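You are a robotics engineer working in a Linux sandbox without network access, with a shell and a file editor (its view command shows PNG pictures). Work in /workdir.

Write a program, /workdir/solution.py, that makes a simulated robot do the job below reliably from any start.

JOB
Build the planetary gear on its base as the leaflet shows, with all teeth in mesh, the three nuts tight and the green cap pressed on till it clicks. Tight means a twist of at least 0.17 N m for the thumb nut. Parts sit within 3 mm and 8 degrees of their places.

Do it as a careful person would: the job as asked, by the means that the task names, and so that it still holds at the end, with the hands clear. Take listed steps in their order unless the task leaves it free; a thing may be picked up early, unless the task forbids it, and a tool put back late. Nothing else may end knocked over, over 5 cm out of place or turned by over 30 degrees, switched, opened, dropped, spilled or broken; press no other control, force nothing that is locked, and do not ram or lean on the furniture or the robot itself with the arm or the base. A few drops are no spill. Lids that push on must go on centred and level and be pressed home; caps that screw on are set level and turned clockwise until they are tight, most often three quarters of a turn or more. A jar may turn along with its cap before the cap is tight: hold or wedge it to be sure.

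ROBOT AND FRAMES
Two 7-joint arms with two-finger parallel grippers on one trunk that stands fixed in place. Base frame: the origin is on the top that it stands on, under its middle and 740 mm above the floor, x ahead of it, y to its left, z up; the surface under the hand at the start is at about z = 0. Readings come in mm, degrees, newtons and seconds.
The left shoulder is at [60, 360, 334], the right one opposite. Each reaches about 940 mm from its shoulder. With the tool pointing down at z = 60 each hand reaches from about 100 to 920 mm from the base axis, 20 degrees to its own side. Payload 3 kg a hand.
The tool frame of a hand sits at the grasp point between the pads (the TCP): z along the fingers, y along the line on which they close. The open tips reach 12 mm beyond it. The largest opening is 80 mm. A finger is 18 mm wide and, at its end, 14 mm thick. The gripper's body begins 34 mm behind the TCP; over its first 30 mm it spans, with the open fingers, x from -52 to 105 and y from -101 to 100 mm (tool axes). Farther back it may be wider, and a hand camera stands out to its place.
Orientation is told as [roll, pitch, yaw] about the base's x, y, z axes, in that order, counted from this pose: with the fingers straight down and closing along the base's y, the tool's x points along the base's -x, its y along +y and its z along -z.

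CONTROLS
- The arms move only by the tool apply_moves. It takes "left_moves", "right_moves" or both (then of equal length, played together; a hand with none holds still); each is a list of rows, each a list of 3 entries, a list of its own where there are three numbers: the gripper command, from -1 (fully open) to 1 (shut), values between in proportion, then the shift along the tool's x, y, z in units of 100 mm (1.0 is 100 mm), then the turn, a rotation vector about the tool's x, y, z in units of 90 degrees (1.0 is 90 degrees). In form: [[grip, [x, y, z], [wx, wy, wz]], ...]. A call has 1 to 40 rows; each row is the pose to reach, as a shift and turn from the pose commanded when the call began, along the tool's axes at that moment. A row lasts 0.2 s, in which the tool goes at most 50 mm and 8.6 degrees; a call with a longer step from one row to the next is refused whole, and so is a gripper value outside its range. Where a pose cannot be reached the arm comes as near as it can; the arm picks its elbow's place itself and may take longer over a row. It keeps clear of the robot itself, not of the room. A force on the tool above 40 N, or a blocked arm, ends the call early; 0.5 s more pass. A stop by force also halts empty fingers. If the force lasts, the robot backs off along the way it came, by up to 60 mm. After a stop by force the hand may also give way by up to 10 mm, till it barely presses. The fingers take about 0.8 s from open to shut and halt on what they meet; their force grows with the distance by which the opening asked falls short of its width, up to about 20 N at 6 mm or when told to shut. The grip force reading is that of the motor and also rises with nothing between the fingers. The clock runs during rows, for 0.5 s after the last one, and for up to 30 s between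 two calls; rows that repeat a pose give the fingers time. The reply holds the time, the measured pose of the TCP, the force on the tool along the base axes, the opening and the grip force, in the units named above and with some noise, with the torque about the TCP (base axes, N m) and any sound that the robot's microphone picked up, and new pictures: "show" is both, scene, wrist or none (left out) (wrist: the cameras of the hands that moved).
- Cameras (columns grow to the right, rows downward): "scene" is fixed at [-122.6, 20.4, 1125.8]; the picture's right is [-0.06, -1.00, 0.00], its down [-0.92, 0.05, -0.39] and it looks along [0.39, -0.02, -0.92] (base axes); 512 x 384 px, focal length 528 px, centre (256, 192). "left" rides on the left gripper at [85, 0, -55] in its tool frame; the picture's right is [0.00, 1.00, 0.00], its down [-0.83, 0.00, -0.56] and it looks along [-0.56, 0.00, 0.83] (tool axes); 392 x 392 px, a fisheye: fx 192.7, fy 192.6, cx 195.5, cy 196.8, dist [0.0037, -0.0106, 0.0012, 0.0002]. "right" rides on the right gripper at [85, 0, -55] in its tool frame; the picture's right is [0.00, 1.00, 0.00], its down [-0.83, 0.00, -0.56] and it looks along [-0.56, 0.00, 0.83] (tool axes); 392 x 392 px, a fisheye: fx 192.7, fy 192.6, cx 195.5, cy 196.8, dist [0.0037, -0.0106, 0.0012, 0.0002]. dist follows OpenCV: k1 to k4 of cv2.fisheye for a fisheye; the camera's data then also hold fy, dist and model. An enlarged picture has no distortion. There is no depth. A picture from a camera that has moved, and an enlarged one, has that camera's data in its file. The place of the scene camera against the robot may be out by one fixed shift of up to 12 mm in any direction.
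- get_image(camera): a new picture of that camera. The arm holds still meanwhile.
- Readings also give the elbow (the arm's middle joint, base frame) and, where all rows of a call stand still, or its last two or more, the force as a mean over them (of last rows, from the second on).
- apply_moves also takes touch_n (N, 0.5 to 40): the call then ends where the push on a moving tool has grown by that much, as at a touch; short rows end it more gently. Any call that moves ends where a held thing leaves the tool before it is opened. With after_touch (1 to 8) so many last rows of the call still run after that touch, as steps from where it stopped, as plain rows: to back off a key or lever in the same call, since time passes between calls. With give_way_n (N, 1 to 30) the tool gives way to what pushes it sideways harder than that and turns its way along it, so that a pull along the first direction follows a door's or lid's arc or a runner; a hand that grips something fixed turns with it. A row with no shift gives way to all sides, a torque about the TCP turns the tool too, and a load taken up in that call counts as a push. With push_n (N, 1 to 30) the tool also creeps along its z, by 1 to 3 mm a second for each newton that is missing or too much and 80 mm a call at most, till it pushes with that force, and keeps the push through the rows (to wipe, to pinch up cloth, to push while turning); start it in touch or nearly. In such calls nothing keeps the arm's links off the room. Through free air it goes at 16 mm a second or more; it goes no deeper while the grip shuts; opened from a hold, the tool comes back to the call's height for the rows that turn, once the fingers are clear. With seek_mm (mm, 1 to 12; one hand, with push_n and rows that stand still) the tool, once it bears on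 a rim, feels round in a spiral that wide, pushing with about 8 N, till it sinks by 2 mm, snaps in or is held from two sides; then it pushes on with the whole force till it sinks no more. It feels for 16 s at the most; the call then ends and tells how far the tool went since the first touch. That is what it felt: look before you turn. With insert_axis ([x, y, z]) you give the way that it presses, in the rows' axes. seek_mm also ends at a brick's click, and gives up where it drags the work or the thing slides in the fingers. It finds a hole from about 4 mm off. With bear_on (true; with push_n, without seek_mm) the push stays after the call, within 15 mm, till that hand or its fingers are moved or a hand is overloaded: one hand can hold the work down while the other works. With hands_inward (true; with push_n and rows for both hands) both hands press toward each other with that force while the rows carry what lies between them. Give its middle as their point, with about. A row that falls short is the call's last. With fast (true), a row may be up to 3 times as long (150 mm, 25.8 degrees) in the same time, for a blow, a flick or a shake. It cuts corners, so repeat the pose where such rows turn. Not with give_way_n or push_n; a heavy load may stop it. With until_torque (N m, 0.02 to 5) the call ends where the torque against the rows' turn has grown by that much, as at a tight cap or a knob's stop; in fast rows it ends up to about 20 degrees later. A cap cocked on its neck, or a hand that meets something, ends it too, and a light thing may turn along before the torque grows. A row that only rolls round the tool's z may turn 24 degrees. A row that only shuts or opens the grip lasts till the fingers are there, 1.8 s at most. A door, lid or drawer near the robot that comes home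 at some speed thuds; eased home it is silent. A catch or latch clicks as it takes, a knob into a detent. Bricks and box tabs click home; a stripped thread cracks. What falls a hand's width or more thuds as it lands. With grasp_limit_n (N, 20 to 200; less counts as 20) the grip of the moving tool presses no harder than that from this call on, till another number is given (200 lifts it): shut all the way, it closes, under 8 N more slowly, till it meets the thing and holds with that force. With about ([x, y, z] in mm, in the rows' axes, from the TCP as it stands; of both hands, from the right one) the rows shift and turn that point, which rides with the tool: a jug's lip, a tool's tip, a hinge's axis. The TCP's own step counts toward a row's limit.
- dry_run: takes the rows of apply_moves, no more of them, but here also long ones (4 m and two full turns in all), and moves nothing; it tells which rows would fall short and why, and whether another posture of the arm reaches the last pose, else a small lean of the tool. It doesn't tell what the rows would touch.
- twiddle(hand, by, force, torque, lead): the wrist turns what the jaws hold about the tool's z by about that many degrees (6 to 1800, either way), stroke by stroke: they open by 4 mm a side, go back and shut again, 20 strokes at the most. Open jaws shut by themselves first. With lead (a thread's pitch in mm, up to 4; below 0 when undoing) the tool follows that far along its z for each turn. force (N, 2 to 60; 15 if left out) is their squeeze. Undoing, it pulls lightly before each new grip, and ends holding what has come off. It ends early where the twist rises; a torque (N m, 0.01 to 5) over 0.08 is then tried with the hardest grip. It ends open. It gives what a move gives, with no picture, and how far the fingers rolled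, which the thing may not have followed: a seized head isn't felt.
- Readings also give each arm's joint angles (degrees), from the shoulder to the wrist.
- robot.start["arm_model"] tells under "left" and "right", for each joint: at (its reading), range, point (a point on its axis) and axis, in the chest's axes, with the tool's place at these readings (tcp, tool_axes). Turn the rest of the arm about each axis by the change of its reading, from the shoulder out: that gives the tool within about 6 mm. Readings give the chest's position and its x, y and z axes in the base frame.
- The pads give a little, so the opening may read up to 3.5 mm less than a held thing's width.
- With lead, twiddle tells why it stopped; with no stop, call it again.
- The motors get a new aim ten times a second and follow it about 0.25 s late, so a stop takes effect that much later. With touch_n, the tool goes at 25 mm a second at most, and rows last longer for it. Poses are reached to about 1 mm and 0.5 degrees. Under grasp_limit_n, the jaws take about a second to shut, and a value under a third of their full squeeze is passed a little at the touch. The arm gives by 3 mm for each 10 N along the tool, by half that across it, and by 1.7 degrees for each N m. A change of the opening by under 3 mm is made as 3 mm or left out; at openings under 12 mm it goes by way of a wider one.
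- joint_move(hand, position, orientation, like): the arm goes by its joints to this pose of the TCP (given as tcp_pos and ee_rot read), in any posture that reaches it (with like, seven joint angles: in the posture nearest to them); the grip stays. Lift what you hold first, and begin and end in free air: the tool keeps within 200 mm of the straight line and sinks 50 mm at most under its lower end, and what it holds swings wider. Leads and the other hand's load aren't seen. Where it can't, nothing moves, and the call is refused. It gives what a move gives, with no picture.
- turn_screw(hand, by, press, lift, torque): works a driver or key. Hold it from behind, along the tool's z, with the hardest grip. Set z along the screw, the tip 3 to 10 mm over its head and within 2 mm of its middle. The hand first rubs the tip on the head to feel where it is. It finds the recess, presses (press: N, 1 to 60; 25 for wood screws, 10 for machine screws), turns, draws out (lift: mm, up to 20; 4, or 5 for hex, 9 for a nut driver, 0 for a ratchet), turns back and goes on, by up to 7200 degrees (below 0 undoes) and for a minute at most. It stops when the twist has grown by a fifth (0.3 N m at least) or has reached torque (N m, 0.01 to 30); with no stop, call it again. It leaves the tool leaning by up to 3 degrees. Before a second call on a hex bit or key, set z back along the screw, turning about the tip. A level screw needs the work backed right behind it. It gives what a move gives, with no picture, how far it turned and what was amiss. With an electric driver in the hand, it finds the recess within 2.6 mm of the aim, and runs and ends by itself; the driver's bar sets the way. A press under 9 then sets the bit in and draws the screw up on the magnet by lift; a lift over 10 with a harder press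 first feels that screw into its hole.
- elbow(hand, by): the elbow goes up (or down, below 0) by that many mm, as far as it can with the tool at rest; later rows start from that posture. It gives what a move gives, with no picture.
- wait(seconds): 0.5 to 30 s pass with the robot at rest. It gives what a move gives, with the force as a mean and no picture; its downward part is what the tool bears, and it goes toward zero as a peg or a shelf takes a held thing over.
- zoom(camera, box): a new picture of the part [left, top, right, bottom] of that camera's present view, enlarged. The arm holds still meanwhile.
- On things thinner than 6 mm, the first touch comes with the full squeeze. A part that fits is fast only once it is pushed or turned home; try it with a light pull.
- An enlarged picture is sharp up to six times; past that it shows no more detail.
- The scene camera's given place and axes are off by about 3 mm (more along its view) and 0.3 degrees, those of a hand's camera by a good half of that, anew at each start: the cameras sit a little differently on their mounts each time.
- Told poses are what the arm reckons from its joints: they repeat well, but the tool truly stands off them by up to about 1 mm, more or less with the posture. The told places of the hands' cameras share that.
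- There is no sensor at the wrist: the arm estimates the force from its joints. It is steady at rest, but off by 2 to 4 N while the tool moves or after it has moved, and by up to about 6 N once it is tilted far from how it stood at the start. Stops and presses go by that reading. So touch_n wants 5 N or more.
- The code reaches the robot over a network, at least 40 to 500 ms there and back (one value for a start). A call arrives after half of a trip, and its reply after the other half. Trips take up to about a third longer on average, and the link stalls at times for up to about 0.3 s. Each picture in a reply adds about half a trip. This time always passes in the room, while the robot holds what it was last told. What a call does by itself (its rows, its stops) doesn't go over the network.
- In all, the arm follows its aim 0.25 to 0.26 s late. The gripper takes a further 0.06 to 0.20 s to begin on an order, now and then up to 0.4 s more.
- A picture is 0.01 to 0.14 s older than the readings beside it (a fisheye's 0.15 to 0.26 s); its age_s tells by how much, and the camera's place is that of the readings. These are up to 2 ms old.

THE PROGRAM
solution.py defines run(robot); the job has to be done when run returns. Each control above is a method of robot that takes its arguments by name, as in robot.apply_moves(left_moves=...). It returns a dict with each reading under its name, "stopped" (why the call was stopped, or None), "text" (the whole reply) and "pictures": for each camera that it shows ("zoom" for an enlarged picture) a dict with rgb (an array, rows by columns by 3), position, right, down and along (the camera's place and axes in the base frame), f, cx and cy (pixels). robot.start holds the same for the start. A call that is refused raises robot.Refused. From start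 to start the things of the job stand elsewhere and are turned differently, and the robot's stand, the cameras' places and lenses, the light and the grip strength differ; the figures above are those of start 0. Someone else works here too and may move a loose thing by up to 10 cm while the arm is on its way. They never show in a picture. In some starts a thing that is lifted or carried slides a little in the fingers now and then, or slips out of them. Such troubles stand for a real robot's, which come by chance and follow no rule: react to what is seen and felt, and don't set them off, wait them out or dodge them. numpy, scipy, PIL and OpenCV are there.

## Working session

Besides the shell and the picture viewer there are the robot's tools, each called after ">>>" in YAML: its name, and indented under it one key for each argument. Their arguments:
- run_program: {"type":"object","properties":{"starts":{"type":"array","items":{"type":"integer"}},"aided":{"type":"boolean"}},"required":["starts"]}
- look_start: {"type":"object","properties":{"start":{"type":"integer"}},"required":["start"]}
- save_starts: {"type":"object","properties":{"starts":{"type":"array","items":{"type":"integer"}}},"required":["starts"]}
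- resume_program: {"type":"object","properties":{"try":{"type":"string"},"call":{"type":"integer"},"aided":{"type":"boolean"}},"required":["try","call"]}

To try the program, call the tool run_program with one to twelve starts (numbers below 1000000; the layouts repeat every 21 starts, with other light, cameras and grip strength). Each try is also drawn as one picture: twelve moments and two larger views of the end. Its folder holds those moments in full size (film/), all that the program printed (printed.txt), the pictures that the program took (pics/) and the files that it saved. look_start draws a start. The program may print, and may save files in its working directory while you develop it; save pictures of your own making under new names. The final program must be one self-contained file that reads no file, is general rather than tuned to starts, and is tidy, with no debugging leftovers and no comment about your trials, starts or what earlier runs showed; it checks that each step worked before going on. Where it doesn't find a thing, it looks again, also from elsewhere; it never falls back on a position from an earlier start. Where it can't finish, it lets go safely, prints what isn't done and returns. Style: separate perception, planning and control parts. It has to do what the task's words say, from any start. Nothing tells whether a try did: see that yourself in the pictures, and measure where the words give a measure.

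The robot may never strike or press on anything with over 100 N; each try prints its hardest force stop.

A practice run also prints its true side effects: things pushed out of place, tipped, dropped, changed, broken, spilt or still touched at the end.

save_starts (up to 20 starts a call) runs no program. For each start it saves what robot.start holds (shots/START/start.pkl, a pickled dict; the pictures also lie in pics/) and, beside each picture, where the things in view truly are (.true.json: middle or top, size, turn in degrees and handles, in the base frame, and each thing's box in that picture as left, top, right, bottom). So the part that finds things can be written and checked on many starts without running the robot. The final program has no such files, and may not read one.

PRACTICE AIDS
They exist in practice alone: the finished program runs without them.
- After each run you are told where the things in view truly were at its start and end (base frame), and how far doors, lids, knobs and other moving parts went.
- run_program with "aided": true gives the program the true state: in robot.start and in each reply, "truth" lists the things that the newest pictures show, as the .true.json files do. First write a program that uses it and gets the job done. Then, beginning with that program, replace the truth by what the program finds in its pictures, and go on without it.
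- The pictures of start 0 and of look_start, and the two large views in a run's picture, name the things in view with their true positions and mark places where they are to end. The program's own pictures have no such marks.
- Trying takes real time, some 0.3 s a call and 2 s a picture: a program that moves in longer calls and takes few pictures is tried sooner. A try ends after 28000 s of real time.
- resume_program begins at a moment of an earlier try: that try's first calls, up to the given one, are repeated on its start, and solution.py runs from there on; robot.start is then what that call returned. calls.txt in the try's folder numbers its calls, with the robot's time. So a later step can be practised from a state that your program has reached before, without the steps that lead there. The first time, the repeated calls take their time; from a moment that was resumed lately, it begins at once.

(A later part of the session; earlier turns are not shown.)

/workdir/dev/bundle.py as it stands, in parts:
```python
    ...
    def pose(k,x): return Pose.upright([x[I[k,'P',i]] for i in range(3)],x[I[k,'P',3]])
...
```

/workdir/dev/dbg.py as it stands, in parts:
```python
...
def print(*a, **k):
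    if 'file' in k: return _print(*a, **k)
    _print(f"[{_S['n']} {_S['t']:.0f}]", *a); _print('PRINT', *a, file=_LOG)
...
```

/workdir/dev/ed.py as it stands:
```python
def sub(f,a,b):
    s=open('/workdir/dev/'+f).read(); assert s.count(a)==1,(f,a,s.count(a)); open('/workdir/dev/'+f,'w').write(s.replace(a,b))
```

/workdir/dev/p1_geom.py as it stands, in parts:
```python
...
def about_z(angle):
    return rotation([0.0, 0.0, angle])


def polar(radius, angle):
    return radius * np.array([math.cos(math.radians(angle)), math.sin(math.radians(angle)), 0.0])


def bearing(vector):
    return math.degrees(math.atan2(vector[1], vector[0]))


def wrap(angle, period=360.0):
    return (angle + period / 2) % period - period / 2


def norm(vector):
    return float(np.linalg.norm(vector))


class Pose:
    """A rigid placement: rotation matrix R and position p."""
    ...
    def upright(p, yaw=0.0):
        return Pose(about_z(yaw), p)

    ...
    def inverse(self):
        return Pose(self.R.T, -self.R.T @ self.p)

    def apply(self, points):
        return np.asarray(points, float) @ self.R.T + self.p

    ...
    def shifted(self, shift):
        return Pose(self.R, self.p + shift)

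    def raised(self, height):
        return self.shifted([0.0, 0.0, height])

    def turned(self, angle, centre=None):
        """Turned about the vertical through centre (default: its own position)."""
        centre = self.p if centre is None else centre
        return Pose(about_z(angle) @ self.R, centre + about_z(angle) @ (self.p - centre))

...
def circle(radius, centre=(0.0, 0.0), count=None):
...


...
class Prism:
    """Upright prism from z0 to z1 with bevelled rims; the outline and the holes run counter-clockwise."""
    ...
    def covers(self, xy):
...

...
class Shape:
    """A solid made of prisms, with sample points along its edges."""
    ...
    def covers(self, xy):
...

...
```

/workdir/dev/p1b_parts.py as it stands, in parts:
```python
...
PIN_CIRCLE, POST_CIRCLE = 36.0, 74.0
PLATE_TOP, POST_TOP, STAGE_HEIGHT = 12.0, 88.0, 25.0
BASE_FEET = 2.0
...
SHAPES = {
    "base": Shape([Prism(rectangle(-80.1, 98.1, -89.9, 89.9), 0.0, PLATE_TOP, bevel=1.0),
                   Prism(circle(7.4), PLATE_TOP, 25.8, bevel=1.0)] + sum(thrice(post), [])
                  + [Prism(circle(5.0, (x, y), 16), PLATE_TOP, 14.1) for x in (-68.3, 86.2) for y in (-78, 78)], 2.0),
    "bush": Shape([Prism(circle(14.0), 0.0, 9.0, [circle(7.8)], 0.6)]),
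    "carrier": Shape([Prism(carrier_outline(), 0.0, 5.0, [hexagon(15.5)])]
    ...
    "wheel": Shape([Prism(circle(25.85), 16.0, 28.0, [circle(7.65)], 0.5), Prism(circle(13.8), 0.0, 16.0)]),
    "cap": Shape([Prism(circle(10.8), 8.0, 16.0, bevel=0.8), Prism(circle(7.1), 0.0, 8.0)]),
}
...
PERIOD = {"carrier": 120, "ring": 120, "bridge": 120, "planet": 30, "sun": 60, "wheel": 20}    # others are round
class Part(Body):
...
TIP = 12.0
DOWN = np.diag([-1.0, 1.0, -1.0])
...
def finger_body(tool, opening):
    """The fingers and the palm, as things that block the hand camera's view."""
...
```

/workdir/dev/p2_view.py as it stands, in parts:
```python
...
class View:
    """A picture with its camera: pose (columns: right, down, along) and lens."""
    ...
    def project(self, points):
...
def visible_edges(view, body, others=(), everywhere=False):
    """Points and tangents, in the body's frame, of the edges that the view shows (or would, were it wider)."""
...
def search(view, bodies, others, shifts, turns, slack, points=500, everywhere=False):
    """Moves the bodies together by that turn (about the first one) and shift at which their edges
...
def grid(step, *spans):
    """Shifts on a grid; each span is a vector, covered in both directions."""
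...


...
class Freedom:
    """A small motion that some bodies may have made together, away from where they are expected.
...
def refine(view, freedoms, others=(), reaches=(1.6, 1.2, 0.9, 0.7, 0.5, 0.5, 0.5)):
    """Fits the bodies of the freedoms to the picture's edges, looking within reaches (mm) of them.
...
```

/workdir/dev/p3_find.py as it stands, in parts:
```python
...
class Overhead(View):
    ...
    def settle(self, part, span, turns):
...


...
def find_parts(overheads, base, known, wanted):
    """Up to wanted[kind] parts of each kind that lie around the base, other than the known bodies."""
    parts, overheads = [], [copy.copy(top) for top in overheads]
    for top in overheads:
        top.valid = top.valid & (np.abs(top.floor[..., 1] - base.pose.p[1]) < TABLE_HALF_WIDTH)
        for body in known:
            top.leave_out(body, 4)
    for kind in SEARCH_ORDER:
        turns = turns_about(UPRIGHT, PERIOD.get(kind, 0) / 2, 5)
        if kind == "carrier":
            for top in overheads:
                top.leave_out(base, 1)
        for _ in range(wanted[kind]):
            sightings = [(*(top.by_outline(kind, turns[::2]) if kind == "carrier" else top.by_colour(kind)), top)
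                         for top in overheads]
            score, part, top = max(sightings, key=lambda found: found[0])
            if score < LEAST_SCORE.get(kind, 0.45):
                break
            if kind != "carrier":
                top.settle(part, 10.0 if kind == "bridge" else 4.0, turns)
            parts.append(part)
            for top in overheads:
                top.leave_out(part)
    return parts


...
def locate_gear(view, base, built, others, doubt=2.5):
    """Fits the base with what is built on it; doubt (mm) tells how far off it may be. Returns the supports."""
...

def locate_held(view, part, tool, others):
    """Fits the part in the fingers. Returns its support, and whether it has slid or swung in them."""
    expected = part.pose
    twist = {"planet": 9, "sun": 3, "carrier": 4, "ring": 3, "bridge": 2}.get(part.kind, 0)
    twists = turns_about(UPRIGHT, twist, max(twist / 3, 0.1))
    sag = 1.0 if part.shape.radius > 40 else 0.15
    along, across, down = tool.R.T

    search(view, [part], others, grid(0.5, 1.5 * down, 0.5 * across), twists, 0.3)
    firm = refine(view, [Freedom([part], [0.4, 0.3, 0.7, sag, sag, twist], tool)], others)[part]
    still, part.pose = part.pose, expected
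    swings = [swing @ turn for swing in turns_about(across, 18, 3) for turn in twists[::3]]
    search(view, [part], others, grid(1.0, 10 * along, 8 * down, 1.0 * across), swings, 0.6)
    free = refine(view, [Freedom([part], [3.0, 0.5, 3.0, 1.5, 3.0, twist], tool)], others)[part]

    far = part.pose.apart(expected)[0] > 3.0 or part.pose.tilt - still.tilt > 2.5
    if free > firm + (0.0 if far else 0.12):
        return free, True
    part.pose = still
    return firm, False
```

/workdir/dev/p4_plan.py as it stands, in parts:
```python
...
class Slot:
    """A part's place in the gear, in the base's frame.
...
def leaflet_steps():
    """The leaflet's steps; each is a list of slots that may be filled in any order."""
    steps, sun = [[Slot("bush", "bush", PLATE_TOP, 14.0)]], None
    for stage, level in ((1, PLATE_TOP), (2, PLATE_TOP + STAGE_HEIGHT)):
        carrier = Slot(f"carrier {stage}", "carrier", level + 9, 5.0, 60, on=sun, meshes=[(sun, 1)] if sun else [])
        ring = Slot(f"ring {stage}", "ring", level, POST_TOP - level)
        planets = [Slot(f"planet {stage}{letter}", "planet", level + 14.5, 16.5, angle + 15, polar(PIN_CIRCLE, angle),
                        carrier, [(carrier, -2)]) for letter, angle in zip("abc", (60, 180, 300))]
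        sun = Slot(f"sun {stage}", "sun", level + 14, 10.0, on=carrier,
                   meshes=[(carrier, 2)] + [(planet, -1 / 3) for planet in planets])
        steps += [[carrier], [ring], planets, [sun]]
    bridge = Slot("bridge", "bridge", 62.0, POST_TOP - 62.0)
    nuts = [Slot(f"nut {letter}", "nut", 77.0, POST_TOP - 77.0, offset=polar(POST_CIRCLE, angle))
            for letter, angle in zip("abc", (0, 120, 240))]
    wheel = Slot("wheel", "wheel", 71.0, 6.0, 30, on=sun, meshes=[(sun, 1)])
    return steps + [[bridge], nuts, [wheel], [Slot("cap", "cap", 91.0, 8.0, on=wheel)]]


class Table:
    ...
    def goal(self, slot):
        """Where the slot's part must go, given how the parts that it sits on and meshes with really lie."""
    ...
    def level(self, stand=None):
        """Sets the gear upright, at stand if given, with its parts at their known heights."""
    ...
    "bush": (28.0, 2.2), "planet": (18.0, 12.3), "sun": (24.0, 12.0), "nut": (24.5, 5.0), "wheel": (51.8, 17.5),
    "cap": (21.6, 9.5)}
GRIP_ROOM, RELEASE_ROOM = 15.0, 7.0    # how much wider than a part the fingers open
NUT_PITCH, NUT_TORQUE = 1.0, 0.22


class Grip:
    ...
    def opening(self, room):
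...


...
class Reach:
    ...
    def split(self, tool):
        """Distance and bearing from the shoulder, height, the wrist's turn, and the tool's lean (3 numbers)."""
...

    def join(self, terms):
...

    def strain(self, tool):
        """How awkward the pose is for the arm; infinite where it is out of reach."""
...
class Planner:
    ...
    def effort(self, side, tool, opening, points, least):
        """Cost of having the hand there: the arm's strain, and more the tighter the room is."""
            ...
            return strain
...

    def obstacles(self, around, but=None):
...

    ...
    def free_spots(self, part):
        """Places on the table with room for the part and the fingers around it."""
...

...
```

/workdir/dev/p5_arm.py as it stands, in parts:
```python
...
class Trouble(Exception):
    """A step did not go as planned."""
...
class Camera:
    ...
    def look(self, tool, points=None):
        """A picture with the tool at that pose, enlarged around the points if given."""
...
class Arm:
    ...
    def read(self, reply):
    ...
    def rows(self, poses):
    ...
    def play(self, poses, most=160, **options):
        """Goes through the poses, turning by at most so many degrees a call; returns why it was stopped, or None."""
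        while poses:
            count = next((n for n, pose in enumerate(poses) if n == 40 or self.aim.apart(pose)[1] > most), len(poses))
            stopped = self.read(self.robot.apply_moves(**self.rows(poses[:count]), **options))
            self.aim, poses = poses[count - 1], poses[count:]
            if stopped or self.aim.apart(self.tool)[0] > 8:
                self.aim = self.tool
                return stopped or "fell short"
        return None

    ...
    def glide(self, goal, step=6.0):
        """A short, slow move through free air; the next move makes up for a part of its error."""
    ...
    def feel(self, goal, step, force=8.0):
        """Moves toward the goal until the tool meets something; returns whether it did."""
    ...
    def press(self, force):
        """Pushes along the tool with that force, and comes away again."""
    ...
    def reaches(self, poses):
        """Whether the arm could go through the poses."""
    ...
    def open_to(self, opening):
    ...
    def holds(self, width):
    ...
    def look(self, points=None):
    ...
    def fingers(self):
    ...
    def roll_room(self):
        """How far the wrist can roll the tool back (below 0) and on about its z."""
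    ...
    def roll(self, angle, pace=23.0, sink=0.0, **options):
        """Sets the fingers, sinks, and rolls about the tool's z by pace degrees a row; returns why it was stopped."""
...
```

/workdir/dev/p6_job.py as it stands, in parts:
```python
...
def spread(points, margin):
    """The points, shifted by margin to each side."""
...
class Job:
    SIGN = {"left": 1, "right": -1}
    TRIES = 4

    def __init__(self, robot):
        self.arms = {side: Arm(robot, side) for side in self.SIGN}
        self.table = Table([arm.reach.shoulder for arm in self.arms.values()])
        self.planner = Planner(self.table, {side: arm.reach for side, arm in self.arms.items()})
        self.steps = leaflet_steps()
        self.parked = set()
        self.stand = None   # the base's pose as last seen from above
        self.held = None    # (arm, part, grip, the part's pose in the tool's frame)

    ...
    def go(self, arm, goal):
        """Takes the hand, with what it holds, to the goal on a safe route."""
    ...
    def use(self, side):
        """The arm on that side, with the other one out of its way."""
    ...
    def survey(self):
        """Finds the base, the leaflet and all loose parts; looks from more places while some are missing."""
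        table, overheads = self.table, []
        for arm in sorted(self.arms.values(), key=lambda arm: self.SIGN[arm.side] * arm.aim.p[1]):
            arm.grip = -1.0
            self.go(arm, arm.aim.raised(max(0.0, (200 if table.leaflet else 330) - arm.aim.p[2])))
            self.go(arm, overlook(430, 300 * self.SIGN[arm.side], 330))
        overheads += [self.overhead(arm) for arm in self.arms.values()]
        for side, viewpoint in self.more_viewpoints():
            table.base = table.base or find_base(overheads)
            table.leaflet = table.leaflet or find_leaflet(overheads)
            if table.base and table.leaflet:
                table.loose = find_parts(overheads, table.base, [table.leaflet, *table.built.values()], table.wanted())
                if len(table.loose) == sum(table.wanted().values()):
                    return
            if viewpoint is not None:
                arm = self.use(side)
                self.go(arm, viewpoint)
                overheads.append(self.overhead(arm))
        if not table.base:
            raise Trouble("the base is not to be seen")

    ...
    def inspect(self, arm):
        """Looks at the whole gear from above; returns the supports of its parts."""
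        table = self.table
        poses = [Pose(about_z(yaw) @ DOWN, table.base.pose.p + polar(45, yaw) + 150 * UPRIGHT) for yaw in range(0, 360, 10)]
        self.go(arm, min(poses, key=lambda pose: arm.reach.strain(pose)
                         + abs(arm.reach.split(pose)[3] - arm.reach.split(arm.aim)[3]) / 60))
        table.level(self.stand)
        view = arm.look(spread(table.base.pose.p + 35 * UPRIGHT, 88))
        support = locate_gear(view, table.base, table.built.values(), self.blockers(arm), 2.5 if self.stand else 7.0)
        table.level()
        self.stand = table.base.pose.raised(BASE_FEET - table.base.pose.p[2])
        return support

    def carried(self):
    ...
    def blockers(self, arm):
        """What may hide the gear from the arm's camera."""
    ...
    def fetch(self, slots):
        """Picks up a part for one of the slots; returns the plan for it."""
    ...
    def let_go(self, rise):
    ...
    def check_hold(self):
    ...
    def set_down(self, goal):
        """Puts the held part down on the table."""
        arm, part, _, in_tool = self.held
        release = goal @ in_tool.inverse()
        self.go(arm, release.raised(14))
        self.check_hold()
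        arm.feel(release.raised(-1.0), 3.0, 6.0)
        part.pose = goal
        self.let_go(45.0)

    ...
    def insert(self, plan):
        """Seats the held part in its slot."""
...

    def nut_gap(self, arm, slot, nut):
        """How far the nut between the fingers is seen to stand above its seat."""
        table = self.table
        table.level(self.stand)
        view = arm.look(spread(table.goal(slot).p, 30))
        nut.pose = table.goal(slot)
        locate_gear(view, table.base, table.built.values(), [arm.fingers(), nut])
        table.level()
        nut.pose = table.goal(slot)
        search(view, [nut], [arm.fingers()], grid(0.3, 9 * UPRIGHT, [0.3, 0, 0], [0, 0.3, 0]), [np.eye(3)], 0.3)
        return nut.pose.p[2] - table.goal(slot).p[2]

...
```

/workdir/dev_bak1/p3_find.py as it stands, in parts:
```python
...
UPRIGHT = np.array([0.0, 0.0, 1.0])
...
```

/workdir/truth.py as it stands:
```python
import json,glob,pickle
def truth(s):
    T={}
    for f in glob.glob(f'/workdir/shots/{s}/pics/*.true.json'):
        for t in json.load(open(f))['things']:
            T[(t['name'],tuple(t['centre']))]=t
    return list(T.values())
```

View /workdir/pics/m1.png

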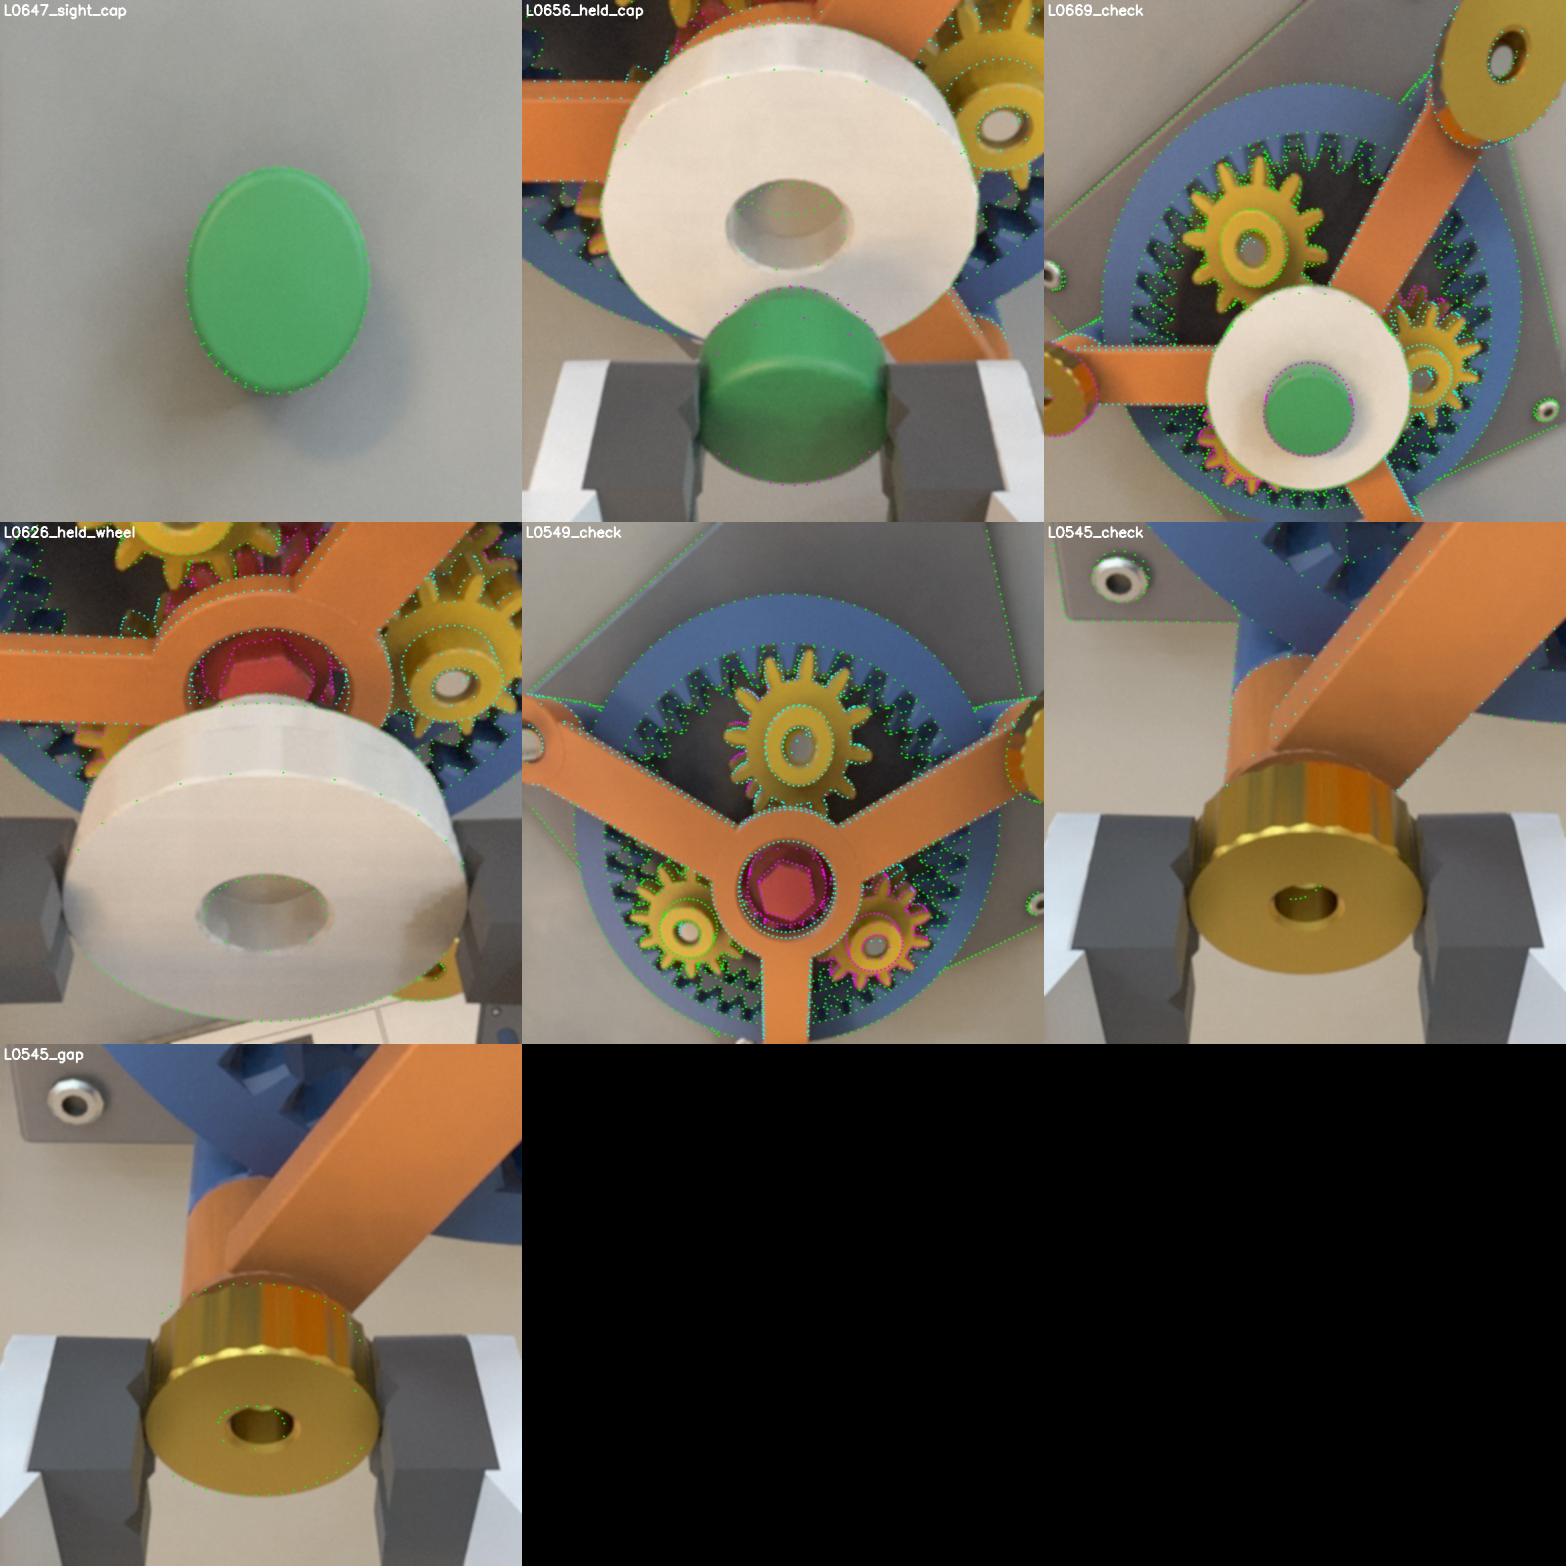

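```bash
cd /workdir; python3 - <<'E'
from truth import truth
seen=set()
for s in range(20):
    for t in truth(s):
        k=(t['name'],tuple(t['size']),tuple(t.get('foot_top_z',())))
        if k[0] not in seen: seen.add(k[0]); print(k)
E
cat dev/env.py; cat > /tmp/c1.py <<'E'
import sys; sys.path.insert(0,'/workdir/dev')
from env import *
d=pickle.load(open('/workdir/runs/015_start9/L0656_held_cap.pkl','rb'))
v=View(d['pic'],Pose(*d['pose']))
cap=Part('cap',Pose(*d['before'][-1][1])); fg=finger_body(Pose(*d['fingers'][0]),d['fingers'][1])
k=5
im=cv2.resize((255*(v.rgb/255.)**.6).astype(np.uint8),None,fx=k,fy=k,interpolation=cv2.INTER_CUBIC)
raw=im.copy()
for x,y in v.project(cap.pose.apply(visible_edges(v,cap,[fg])[0])): cv2.circle(im,(int((x+.5)*k),int((y+.5)*k)),2,(255,0,255),-1)
cv2.imwrite('/workdir/pics/m1.png',np.hstack([raw[950:1900,550:1450],im[950:1900,550:1450]])[...,::-1])
E
python3 /tmp/c1.py
```

```text
('bronze bush', (28.0, 28.0, 9.0), (0.0, 9.0))
('planet carrier', (81.0, 72.0, 22.0), (0.0, 22.0))
('ring gear', (147.0, 150.0, 25.0), (0.0, 25.0))
('planet gear', (41.0, 41.0, 18.0), (0.0, 18.0))
('sun gear', (41.0, 41.0, 25.0), (0.0, 25.0))
('top bridge', (147.0, 130.0, 16.0), (0.0, 16.0))
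('white handwheel', (52.0, 52.0, 28.0), (0.0, 28.0))
('thumb nut', (25.0, 25.0, 13.0), (0.0, 13.0))
import os,pickle,glob,time,sys
for f in sorted(glob.glob('/workdir/dev/p[0-9]*.py')): exec(compile(open(f).read(),f,'exec'))
from PIL import Image
def sheet(ims,cols,name='m1'):
    h=max(i.shape[0] for i in ims); w=max(i.shape[1] for i in ims)
    rows=-(-len(ims)//cols); S=np.zeros((rows*h,cols*w,3),np.uint8)
    for k,i in enumerate(ims): S[k//cols*h:k//cols*h+i.shape[0],k%cols*w:k%cols*w+i.shape[1]]=i if i.ndim==3 else i[...,None]
    Image.fromarray(S).save(f'/workdir/pics/{name}.png')
def campose(p):
    M=np.array([p['right'],p['down'],p['along']]).T; u,_,v=np.linalg.svd(M); return Pose(u@v,p['position'])
def overlay(v,items,k=2,gamma=.7):
    im=cv2.resize((255*(v.rgb/255.)**gamma).astype(np.uint8),None,fx=k,fy=k,interpolation=cv2.INTER_CUBIC)
    for px,col in items:
        for x,y in px: cv2.circle(im,(int(((x+.5)*k-.5)*8),int(((y+.5)*k-.5)*8)),6,col,-1,cv2.LINE_AA,3)
    return im
def draw(v,bodies,others=(),k=1,cols=((0,255,0),(255,0,255),(0,255,255))):
    return overlay(v,[(v.project(b.pose.apply(visible_edges(v,b,list(bodies)+list(others))[0])),cols[i%len(cols)]) for i,b in enumerate(bodies)],k)
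np.set_printoptions(precision=2,suppress=True,linewidth=150)
SH={'left':np.array([60,360,334.]),'right':np.array([60,-360,334.])}
def load_state(path):
    d=pickle.load(open(path,'rb')); T=Table(SH.values()); steps=leaflet_steps()
    T.base=Part('base',Pose(*d['base'])); T.leaflet=Body(LEAFLET,Pose(*d['leaflet'])); T.loose=[Part(k,Pose(*p)) for k,p in d['loose']]
    names={s.name:s for st in steps for s in st}
    T.built={names[n]:Part(names[n].kind,Pose(*p)) for n,p in d['built'].items()}
    return T,Planner(T,{k:Reach(v) for k,v in SH.items()}),names,steps
```

View /workdir/pics/m1.png

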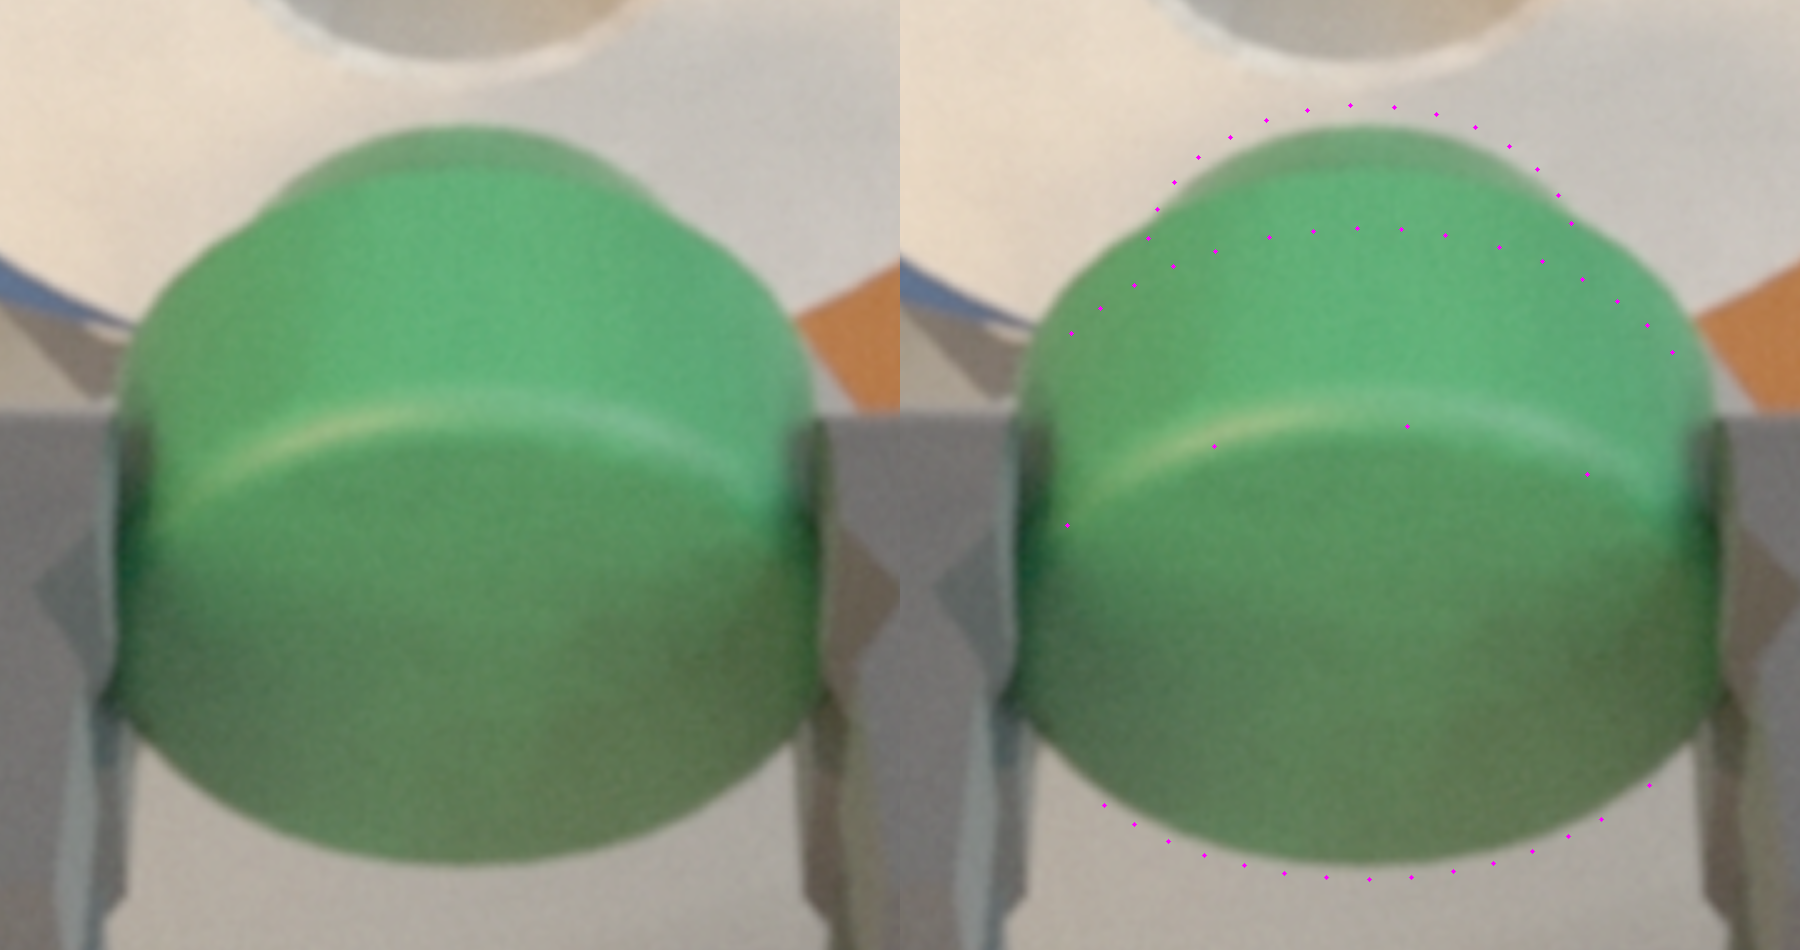

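```bash
cd /workdir; cat > /tmp/c2.py <<'E'
import sys; sys.path.insert(0,'/workdir/dev')
from env import *
D=[pickle.load(open(f,'rb')) for f in ('/workdir/runs/015_start9/L0656_held_cap.pkl','/workdir/runs/014_start9/L0587_held_cap.pkl')]
V=[View(d['pic'],Pose(*d['pose'])) for d in D]
res=[]
for H in (15,15.5,16):
  for z0 in (5,5.5,6,6.5,7):
    for r in (6.0,6.5,7.1):
      for bev in (0.8,):
        for R in (10.8,11.0):
            SHAPES['cap']=Shape([Prism(circle(R), z0, H, bevel=bev), Prism(circle(r), 0.0, z0)],0.7)
            out=[]
            for d,v in zip(D,V):
                tool=Pose(*d['fingers'][0]); fg=finger_body(tool,d['fingers'][1]); cap=Part('cap',Pose(*d['before'][-1][1])); old=cap.pose
                search(v,[cap],[fg],grid(0.5,1.5*tool.R[:,2],.5*tool.R[:,1]),[np.eye(3)],0.3)
                s=refine(v,[Freedom([cap],[.4,.3,.7,.15,.15,0],tool)],[fg])[cap]
                sc=search(v,[cap],[fg],np.zeros((1,3)),[np.eye(3)],0.0)
                out.append((s,sc,*((cap.pose.p-old.p)@tool.R)))
            res.append((np.mean([o[1] for o in out]),H,z0,r,R,np.array(out).round(2).tolist()))
for r in sorted(res,reverse=True)[:14]: print(r)
E
python3 /tmp/c2.py; grep -h "HELD" runs/01[2-5]*/log.txt | cut -c1-110
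```

```text
(np.float64(0.7258472740650177), 15.5, 5, 7.1, 11.0, [[0.97, 0.73, -2.34, 0.1, 1.55], [0.98, 0.72, -2.05, 0.16, 1.96]])
(np.float64(0.7245067358016968), 15.5, 5, 7.1, 10.8, [[0.96, 0.73, -1.55, 0.09, 0.89], [0.96, 0.72, -1.31, 0.15, 1.33]])
(np.float64(0.7239965200424194), 16, 5.5, 6.5, 10.8, [[0.96, 0.73, -1.34, 0.09, 1.27], [0.97, 0.72, -1.1, 0.15, 1.7]])
(np.float64(0.7232852578163147), 16, 5.5, 6.5, 11.0, [[0.97, 0.73, -2.14, 0.09, 1.93], [0.98, 0.72, -1.85, 0.14, 2.34]])
(np.float64(0.7217759490013123), 16, 5, 7.1, 11.0, [[0.96, 0.73, -3.53, 0.11, 2.81], [0.97, 0.71, -3.26, 0.18, 3.23]])
(np.float64(0.7177273333072662), 15.5, 5, 6.5, 10.8, [[0.97, 0.72, -0.88, 0.08, 0.49], [0.98, 0.71, -0.58, 0.15, 0.88]])
(np.float64(0.7176474034786224), 16, 5, 7.1, 10.8, [[0.96, 0.72, -2.72, 0.1, 2.13], [0.96, 0.71, -2.47, 0.17, 2.57]])
(np.float64(0.7176001071929932), 16, 5.5, 6.0, 10.8, [[0.97, 0.72, -0.89, 0.08, 1.0], [0.98, 0.71, -0.57, 0.15, 1.38]])
(np.float64(0.716627448797226), 15, 5, 7.1, 10.8, [[0.94, 0.72, -0.4, 0.08, -0.33], [0.97, 0.71, -0.13, 0.14, 0.09]])
(np.float64(0.715427815914154), 15.5, 5.5, 6.5, 10.8, [[0.93, 0.72, -0.19, 0.08, 0.04], [0.97, 0.71, 0.09, 0.14, 0.45]])
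(np.float64(0.7152233123779297), 16, 6, 6.0, 10.8, [[0.93, 0.72, -0.14, 0.08, 0.51], [0.97, 0.71, 0.14, 0.14, 0.92]])
(np.float64(0.7135536968708038), 15, 5, 7.1, 11.0, [[0.93, 0.72, -1.16, 0.08, 0.31], [0.96, 0.71, -0.87, 0.14, 0.71]])
(np.float64(0.7135244309902191), 15, 5.5, 6.5, 10.8, [[0.94, 0.72, 0.93, 0.07, -1.16], [0.97, 0.71, 1.21, 0.12, -0.76]])
(np.float64(0.7133298814296722), 15.5, 6, 6.0, 10.8, [[0.94, 0.72, 0.96, 0.06, -0.68], [0.97, 0.71, 1.26, 0.12, -0.28]])
[23 43]    HELD bush 0.91  shift [-0.07 -0.05 -0.12] turn [-0.03 -0.08  0.  ]
[45 70]    HELD carrier 0.85  shift [ 0.19  0.08 -0.82] turn [-0.05 -0.55 -0.14]
[70 112]    HELD ring 0.78  shift [ 2.01 -0.31 -0.26] turn [-0.37 -0.01 -1.69]
[94 150]    HELD planet 0.94  shift [ 0.13  0.01 -0.14] turn [-0.08  0.03 -0.08]
[118 188]    HELD planet 0.95  shift [ 0.87  0.03 -0.28] turn [-0.04 -0.03 -2.72]
[23 46]    HELD bush 0.91  shift [ 0.5   0.08 -0.71] turn [ 0.1  -0.32 -0.  ]
[45 74]    HELD carrier 0.79  shift [ 0.21  0.13 -1.58] turn [-0.14 -1.   -0.25]
[71 117]    HELD ring 0.75  shift [ 1.65 -0.35  0.02] turn [ 0.03 -0.15 -1.22]
[95 156]    HELD planet 0.91  shift [ 1.06  0.06 -0.43] turn [-0.06  0.07  0.13]
[101 163]    HELD planet 0.92  shift [ 1.02  0.07 -0.37] turn [-0.05  0.15  0.38]
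[139 220]    HELD planet 0.95  shift [ 0.22  0.02 -0.53] turn [-0.03 -0.16  0.1 ]
[178 278]    HELD planet 0.89  shift [ 0.38  0.09 -0.37] turn [-0.1  -0.05 -0.03]
[200 306]    HELD sun 0.82  shift [0.18 0.21 0.08] turn [-0.07 -0.01 -0.12]
[222 334]    HELD carrier 0.72  shift [ 0.51  0.19 -1.02] turn [-0.39 -0.81 -0.11]
[244 372]    HELD ring 0.72  shift [-0.04 -0.26 -0.17] turn [-0.07 -0.32  0.37]
[280 423]    HELD planet 0.93  shift [ 0.27 -0.11 -0.34] turn [ 0.07 -0.09  0.11]
[316 472]    HELD planet 0.93  shift [ 0.56 -0.   -0.49] turn [-0.06  0.03 -0.29]
[365 552]    HELD planet 0.91  shift [ 0.68 -0.01 -0.42] turn [-0.05 -0.02 -0.15]
[403 608]    HELD sun 0.81  shift [ 0.2  -0.04 -0.5 ] turn [-0.02  0.02 -0.08]
[425 636]    HELD bridge 0.85  shift [ 0.41 -0.   -1.37] turn [ 0.34 -0.15 -0.02]
[449 674]    HELD nut 1.00  shift [ 0.66  0.06 -0.15] turn [-0.03 -0.03 -0.  ]
[486 1000]    HELD nut 0.96  shift [ 1.36 -0.02 -0.53] turn [-0.01 -0.16 -0.  ]
[518 1348]    HELD nut 0.95  shift [ 0.95  0.07 -0.66] turn [-0.03 -0.18  0.  ]
[557 1652]    HELD wheel 0.78  shift [-0.08  0.24 -0.03] turn [-0.25 -0.5  -0.  ]
[587 1694]    HELD cap 0.75 SLID shift [-4.5   0.26  2.32] turn [ -0.29 -20.98   0.02]
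[449 673]    HELD nut 1.00  shift [ 0.58  0.07 -0.51] turn [-0.06 -0.04  0.  ]
[519 830]    HELD nut 1.00  shift [ 0.95 -0.06 -0.37] turn [ 0.06 -0.11 -0.  ]
[566 951]    HELD nut 0.95  shift [ 0.86  0.11 -0.6 ] turn [-0.12 -0.12  0.  ]
[626 1078]    HELD wheel 0.89  shift [-0.18  0.17 -0.2 ] turn [ 0.01 -0.57 -0.  ]
[656 1120]    HELD cap 0.74 SLID shift [-4.76  0.23  1.86] turn [ -0.3  -20.92   0.04]
```

```bash
cd /workdir/dev; grep -l "left the tool" ../runs/*/log.txt ../runs/*/printed.txt 2>/dev/null; python3 - <<'E'
from ed import sub
sub('p1b_parts.py','Prism(circle(10.8), 8.0, 16.0, bevel=0.8), Prism(circle(7.1), 0.0, 8.0)]','Prism(circle(10.8), 5.3, 15.3, bevel=0.8), Prism(circle(6.7), 0.0, 5.3)], 1.0')
sub('p4_plan.py','Slot("cap", "cap", 91.0, 8.0, on=wheel)','Slot("cap", "cap", 93.7, 5.3, on=wheel)')
sub('p4_plan.py','"cap": (21.6, 9.5)','"cap": (21.6, 7.5)')
sub('p4_plan.py','''NUT_PITCH, NUT_TORQUE = 1.0, 0.22
''','')
sub('p3_find.py','''    if free > firm + (0.0 if far else 0.12):''','''    if free > firm + (0.04 if far else 0.12):''')
sub('p3_find.py','''def locate_held(''','''def height_of_nut(view, nut, bridge, others):
    """How far the nut, which is on one of the posts, stands above the bridge."""
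    seats = [bridge.pose.apply(polar(POST_CIRCLE, angle) + bridge.shape.height * UPRIGHT) for angle in (0, 120, 240)]
    seat = min(seats, key=lambda seat: norm(seat - nut.pose.p))
    nut.pose = Pose.upright(seat)
    search(view, [nut], others, grid(0.3, 9 * UPRIGHT, 1.5 * view.pose.R[:, 0]), [np.eye(3)], 0.3)
    return nut.pose.p[2] - seat[2]


def locate_held(''')
sub('p5_arm.py','''            stopped = self.read(self.robot.apply_moves(**self.rows(poses[:count]), **options))
''','''            try:
                stopped = self.read(self.robot.apply_moves(**self.rows(poses[:count]), **options))
            except self.robot.Refused as refusal:
                raise Trouble(f"a move was refused: {refusal}") from None
''')
s=open('p6_job.py').read()
a=s.index('    def nut_gap(self'); 
s=s[:a]+'''    def square_up(self, arm, slot, seen):
        """Turns the seated carrier, and the gears under it, to where the leaflet shows it."""
        seated = arm.tool @ seen
        turn = wrap((self.table.base.pose @ slot.pose).yaw - seated.yaw, PERIOD["carrier"])
        if abs(turn) > 1.5:
            arm.glide(arm.aim.turned(turn, seated.p), 3.0)

    def screw(self, arm, angle, floor):
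        """Turns the nut between the fingers clockwise, with a new grip whenever the wrist runs out of room.
        The tool follows the nut down as far as floor."""
        for _ in range(14):
            stroke, arm.grip = max(0.0, min(angle, arm.roll_room()[1])), 1.0
            if not arm.roll(stroke):
                angle -= stroke
            self.check_hold()
            arm.grip = 1 - self.held[2].opening(RELEASE_ROOM) / 40
            sink = min(self.NUT_PITCH * stroke / 360, arm.aim.p[2] - floor)
            arm.roll(max(arm.roll_room()[0], -angle - 80), sink=sink)
            if angle < 1:
                return

    def tighten(self, arm, slot, seen):
        """Screws the held nut down till the fingers slide on it; checks its height, and the twist that it resists."""
        table, angle = self.table, self.NUT_RUN
        floor = (table.goal(slot) @ seen.inverse()).p[2] + 0.5
        bridge = next(part for part in table.built.values() if part.kind == "bridge")
        for _ in range(3):
            self.screw(arm, angle, floor)
            arm.grip = 1.0
            resists = arm.roll(70.0, 5.0, until_torque=self.NUT_TORQUE)
            self.check_hold()
            table.level(self.stand)
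            view = arm.look(spread(table.goal(slot).p, 30))
            locate_gear(view, table.base, table.built.values(), self.blockers(arm))
            table.level()
            gap = height_of_nut(view, self.carried(), bridge, [arm.fingers()])
            if resists and gap < 2.0:
                return
            angle = 360 * max(gap, 1.0) / self.NUT_PITCH
        self.doubts.append(f"{slot.name} is not screwed down" if gap >= 2.0 else f"{slot.name} may not be tight")

    def press_home(self, arm, cap):
        """Presses on the cap with the shut fingers until it clicks."""
        arm.grip = 1.0
        yaw = Pose(arm.aim.R @ DOWN, arm.aim.p).yaw
        above = Pose(about_z(yaw) @ DOWN, cap.pose.p).raised(cap.shape.height + TIP + 10)
        arm.glide(above.raised(12))
        for _ in range(3):
            arm.glide(above)
            arm.feel(above.raised(-12), 2.0, 6.0)
            arm.press(29.0)
            if "snap" in arm.heard or "click" in arm.heard:
                return
        self.doubts.append("the cap was not heard to click")

    def fill(self, slots):
        """Fills one of the slots, or brings a part for them within reach."""
        plan = self.fetch(slots)
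        if not plan.slot:
            self.set_down(plan.goal)
            return
        arm, part, slot = self.arms[plan.side], plan.part, plan.slot
        arm.heard = ""
        seen = self.insert(plan)
        if slot.kind == "carrier":
            self.square_up(arm, slot, seen)
        if slot.kind == "nut":
            self.tighten(arm, slot, seen)
        seated = arm.tool @ seen
        part.pose = Pose.upright([*seated.p[:2], self.table.goal(slot).p[2]], seated.yaw)
        self.table.loose.remove(part)
        self.table.built[slot] = part
        self.let_go(28.0)
        if slot.kind == "cap":
            self.press_home(arm, part)
        if slot.kind != "nut" and self.inspect(arm)[part] < 0.4:
            print(f"the {slot.name} looks out of place")

    def put_away(self):
        """Sets what the fingers still hold down on a free spot, and takes the hands up."""
        if self.held and self.held[0].holds(self.held[2].width):
            arm, part, grip, in_tool = self.held
            pose, shoulder = arm.aim @ in_tool, arm.reach.shoulder
            points = self.planner.obstacles(pose.p, but=part)
            goals = [Pose.upright(spot, pose.yaw + bearing(spot - shoulder) - bearing(pose.p - shoulder))
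                     for spot in self.planner.free_spots(part) if 330 < norm(spot - shoulder) < 560]
            goals.sort(key=lambda goal: norm(goal.p - pose.p) + 100 * (norm((goal.p - pose.p)[:2]) < 50))
            self.set_down(next((goal for goal in goals if self.planner.effort(
                arm.side, goal @ in_tool.inverse(), grip.opening(RELEASE_ROOM), points, 3.0) < math.inf), goals[0]))
        self.held = None
        for arm in self.arms.values():
            if arm.aim.p[2] < 190:
                arm.open_to(min(80.0, arm.opening + RELEASE_ROOM))
                self.go(arm, arm.aim.raised(200 - arm.aim.p[2]))

    def recover(self):
        """Frees the hands and looks at everything anew."""
        self.put_away()
        self.survey()

    def build(self):
        for step in self.steps:
            troubles, upset = 0, False
            while slots := [slot for slot in step if slot not in self.table.built]:
                try:
                    if upset:
                        self.recover()
                    upset = False
                    if not self.stand:
                        self.inspect(self.use("left" if self.table.base.pose.p[1] > -30 else "right"))
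                    self.fill(slots)
                except Trouble as trouble:
                    print(f"Trouble: {trouble}.")
                    troubles, upset = troubles + 1, True
                    if troubles == self.TRIES:
                        raise

    def withdraw(self):
        for action in [self.put_away] + [partial(self.park, arm) for arm in self.arms.values()]:
            try:
                action()
            except Trouble as trouble:
                print(f"Trouble while withdrawing: {trouble}.")


def run(robot):
    job = Job(robot)
    try:
        job.survey()
        job.build()
    except Trouble as trouble:
        missing = [slot.name for step in job.steps for slot in step if slot not in job.table.built]
        job.doubts.append(f"stopped because {trouble}; not built in: {', '.join(missing)}")
    job.withdraw()
    print("Not done: " + "; ".join(job.doubts) + "." if job.doubts else "The gear is built.")
'''
open('p6_job.py','w').write(s)
sub('p6_job.py','''    TRIES = 4
''','''    TRIES = 5
    NUT_PITCH, NUT_TORQUE = 1.0, 0.17
    NUT_RUN = 6.5 * 360    # a nut is down after six turns
''')
sub('p6_job.py','''        self.parked = set()
''','''        self.parked, self.doubts = set(), []
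''')
sub('p6_job.py','''        self.go(arm, min(poses, key=lambda pose: arm.reach.strain(pose)
                         + abs(arm.reach.split(pose)[3] - arm.reach.split(arm.aim)[3]) / 60))
''','''        poses.sort(key=lambda pose: arm.reach.strain(pose) + abs(arm.reach.split(pose) - arm.reach.split(arm.aim))[3] / 60)
        self.go(arm, next((pose for pose in poses[:18:3] if arm.reaches([pose])), poses[0]))
''')
sub('p6_job.py','''        self.go(arm, release.raised(14))
        self.check_hold()
        arm.feel(release.raised(-1.0), 3.0, 6.0)
''','''        self.go(arm, release.raised(30))
        self.check_hold()
        arm.feel(release.raised(-1.0), 4.0, 6.0)
        if arm.tool.p[2] > release.p[2] + 7:
            raise Trouble(f"something is in the way under the {part.kind}")
''')
sub('p6_job.py','''            arm.grip = -1.0
            self.go(arm, arm.aim.raised(max(0.0, (200 if table.leaflet else 330) - arm.aim.p[2])))
''','''            arm.grip = -1.0
            if not table.leaflet:
                self.go(arm, arm.aim.raised(max(0.0, 330 - arm.aim.p[2])))
''')
sub('p3_find.py','''                top.settle(part, 10.0 if kind == "bridge" else 4.0, turns)
''','''                top.settle(part, 10.0 if kind == "bridge" else 4.0, turns)
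                if base.shape.covers(base.pose.inverse().apply(part.pose.p)[:2]):
                    part.pose = part.pose.shifted((top.pose.p - part.pose.p) * (BASE_FEET + PLATE_TOP) / top.pose.p[2])
''')
E
cat p0_head.py
```

```text
../runs/012_start0/log.txt
../runs/012_start0/printed.txt
"""Builds the two-stage planetary gear of the leaflet with two arms.

Parts: geometry (models of the parts and of the hand), perception (finding the
parts and fitting their models to the hand cameras' pictures), planning (where
each part belongs, how to hold it), control (moving the arms), and the job.
Lengths are in mm, angles in degrees, forces in N.
"""
import copy
import itertools
import math
from functools import cached_property

import cv2
import numpy as np
from scipy.spatial.transform import Rotation
```

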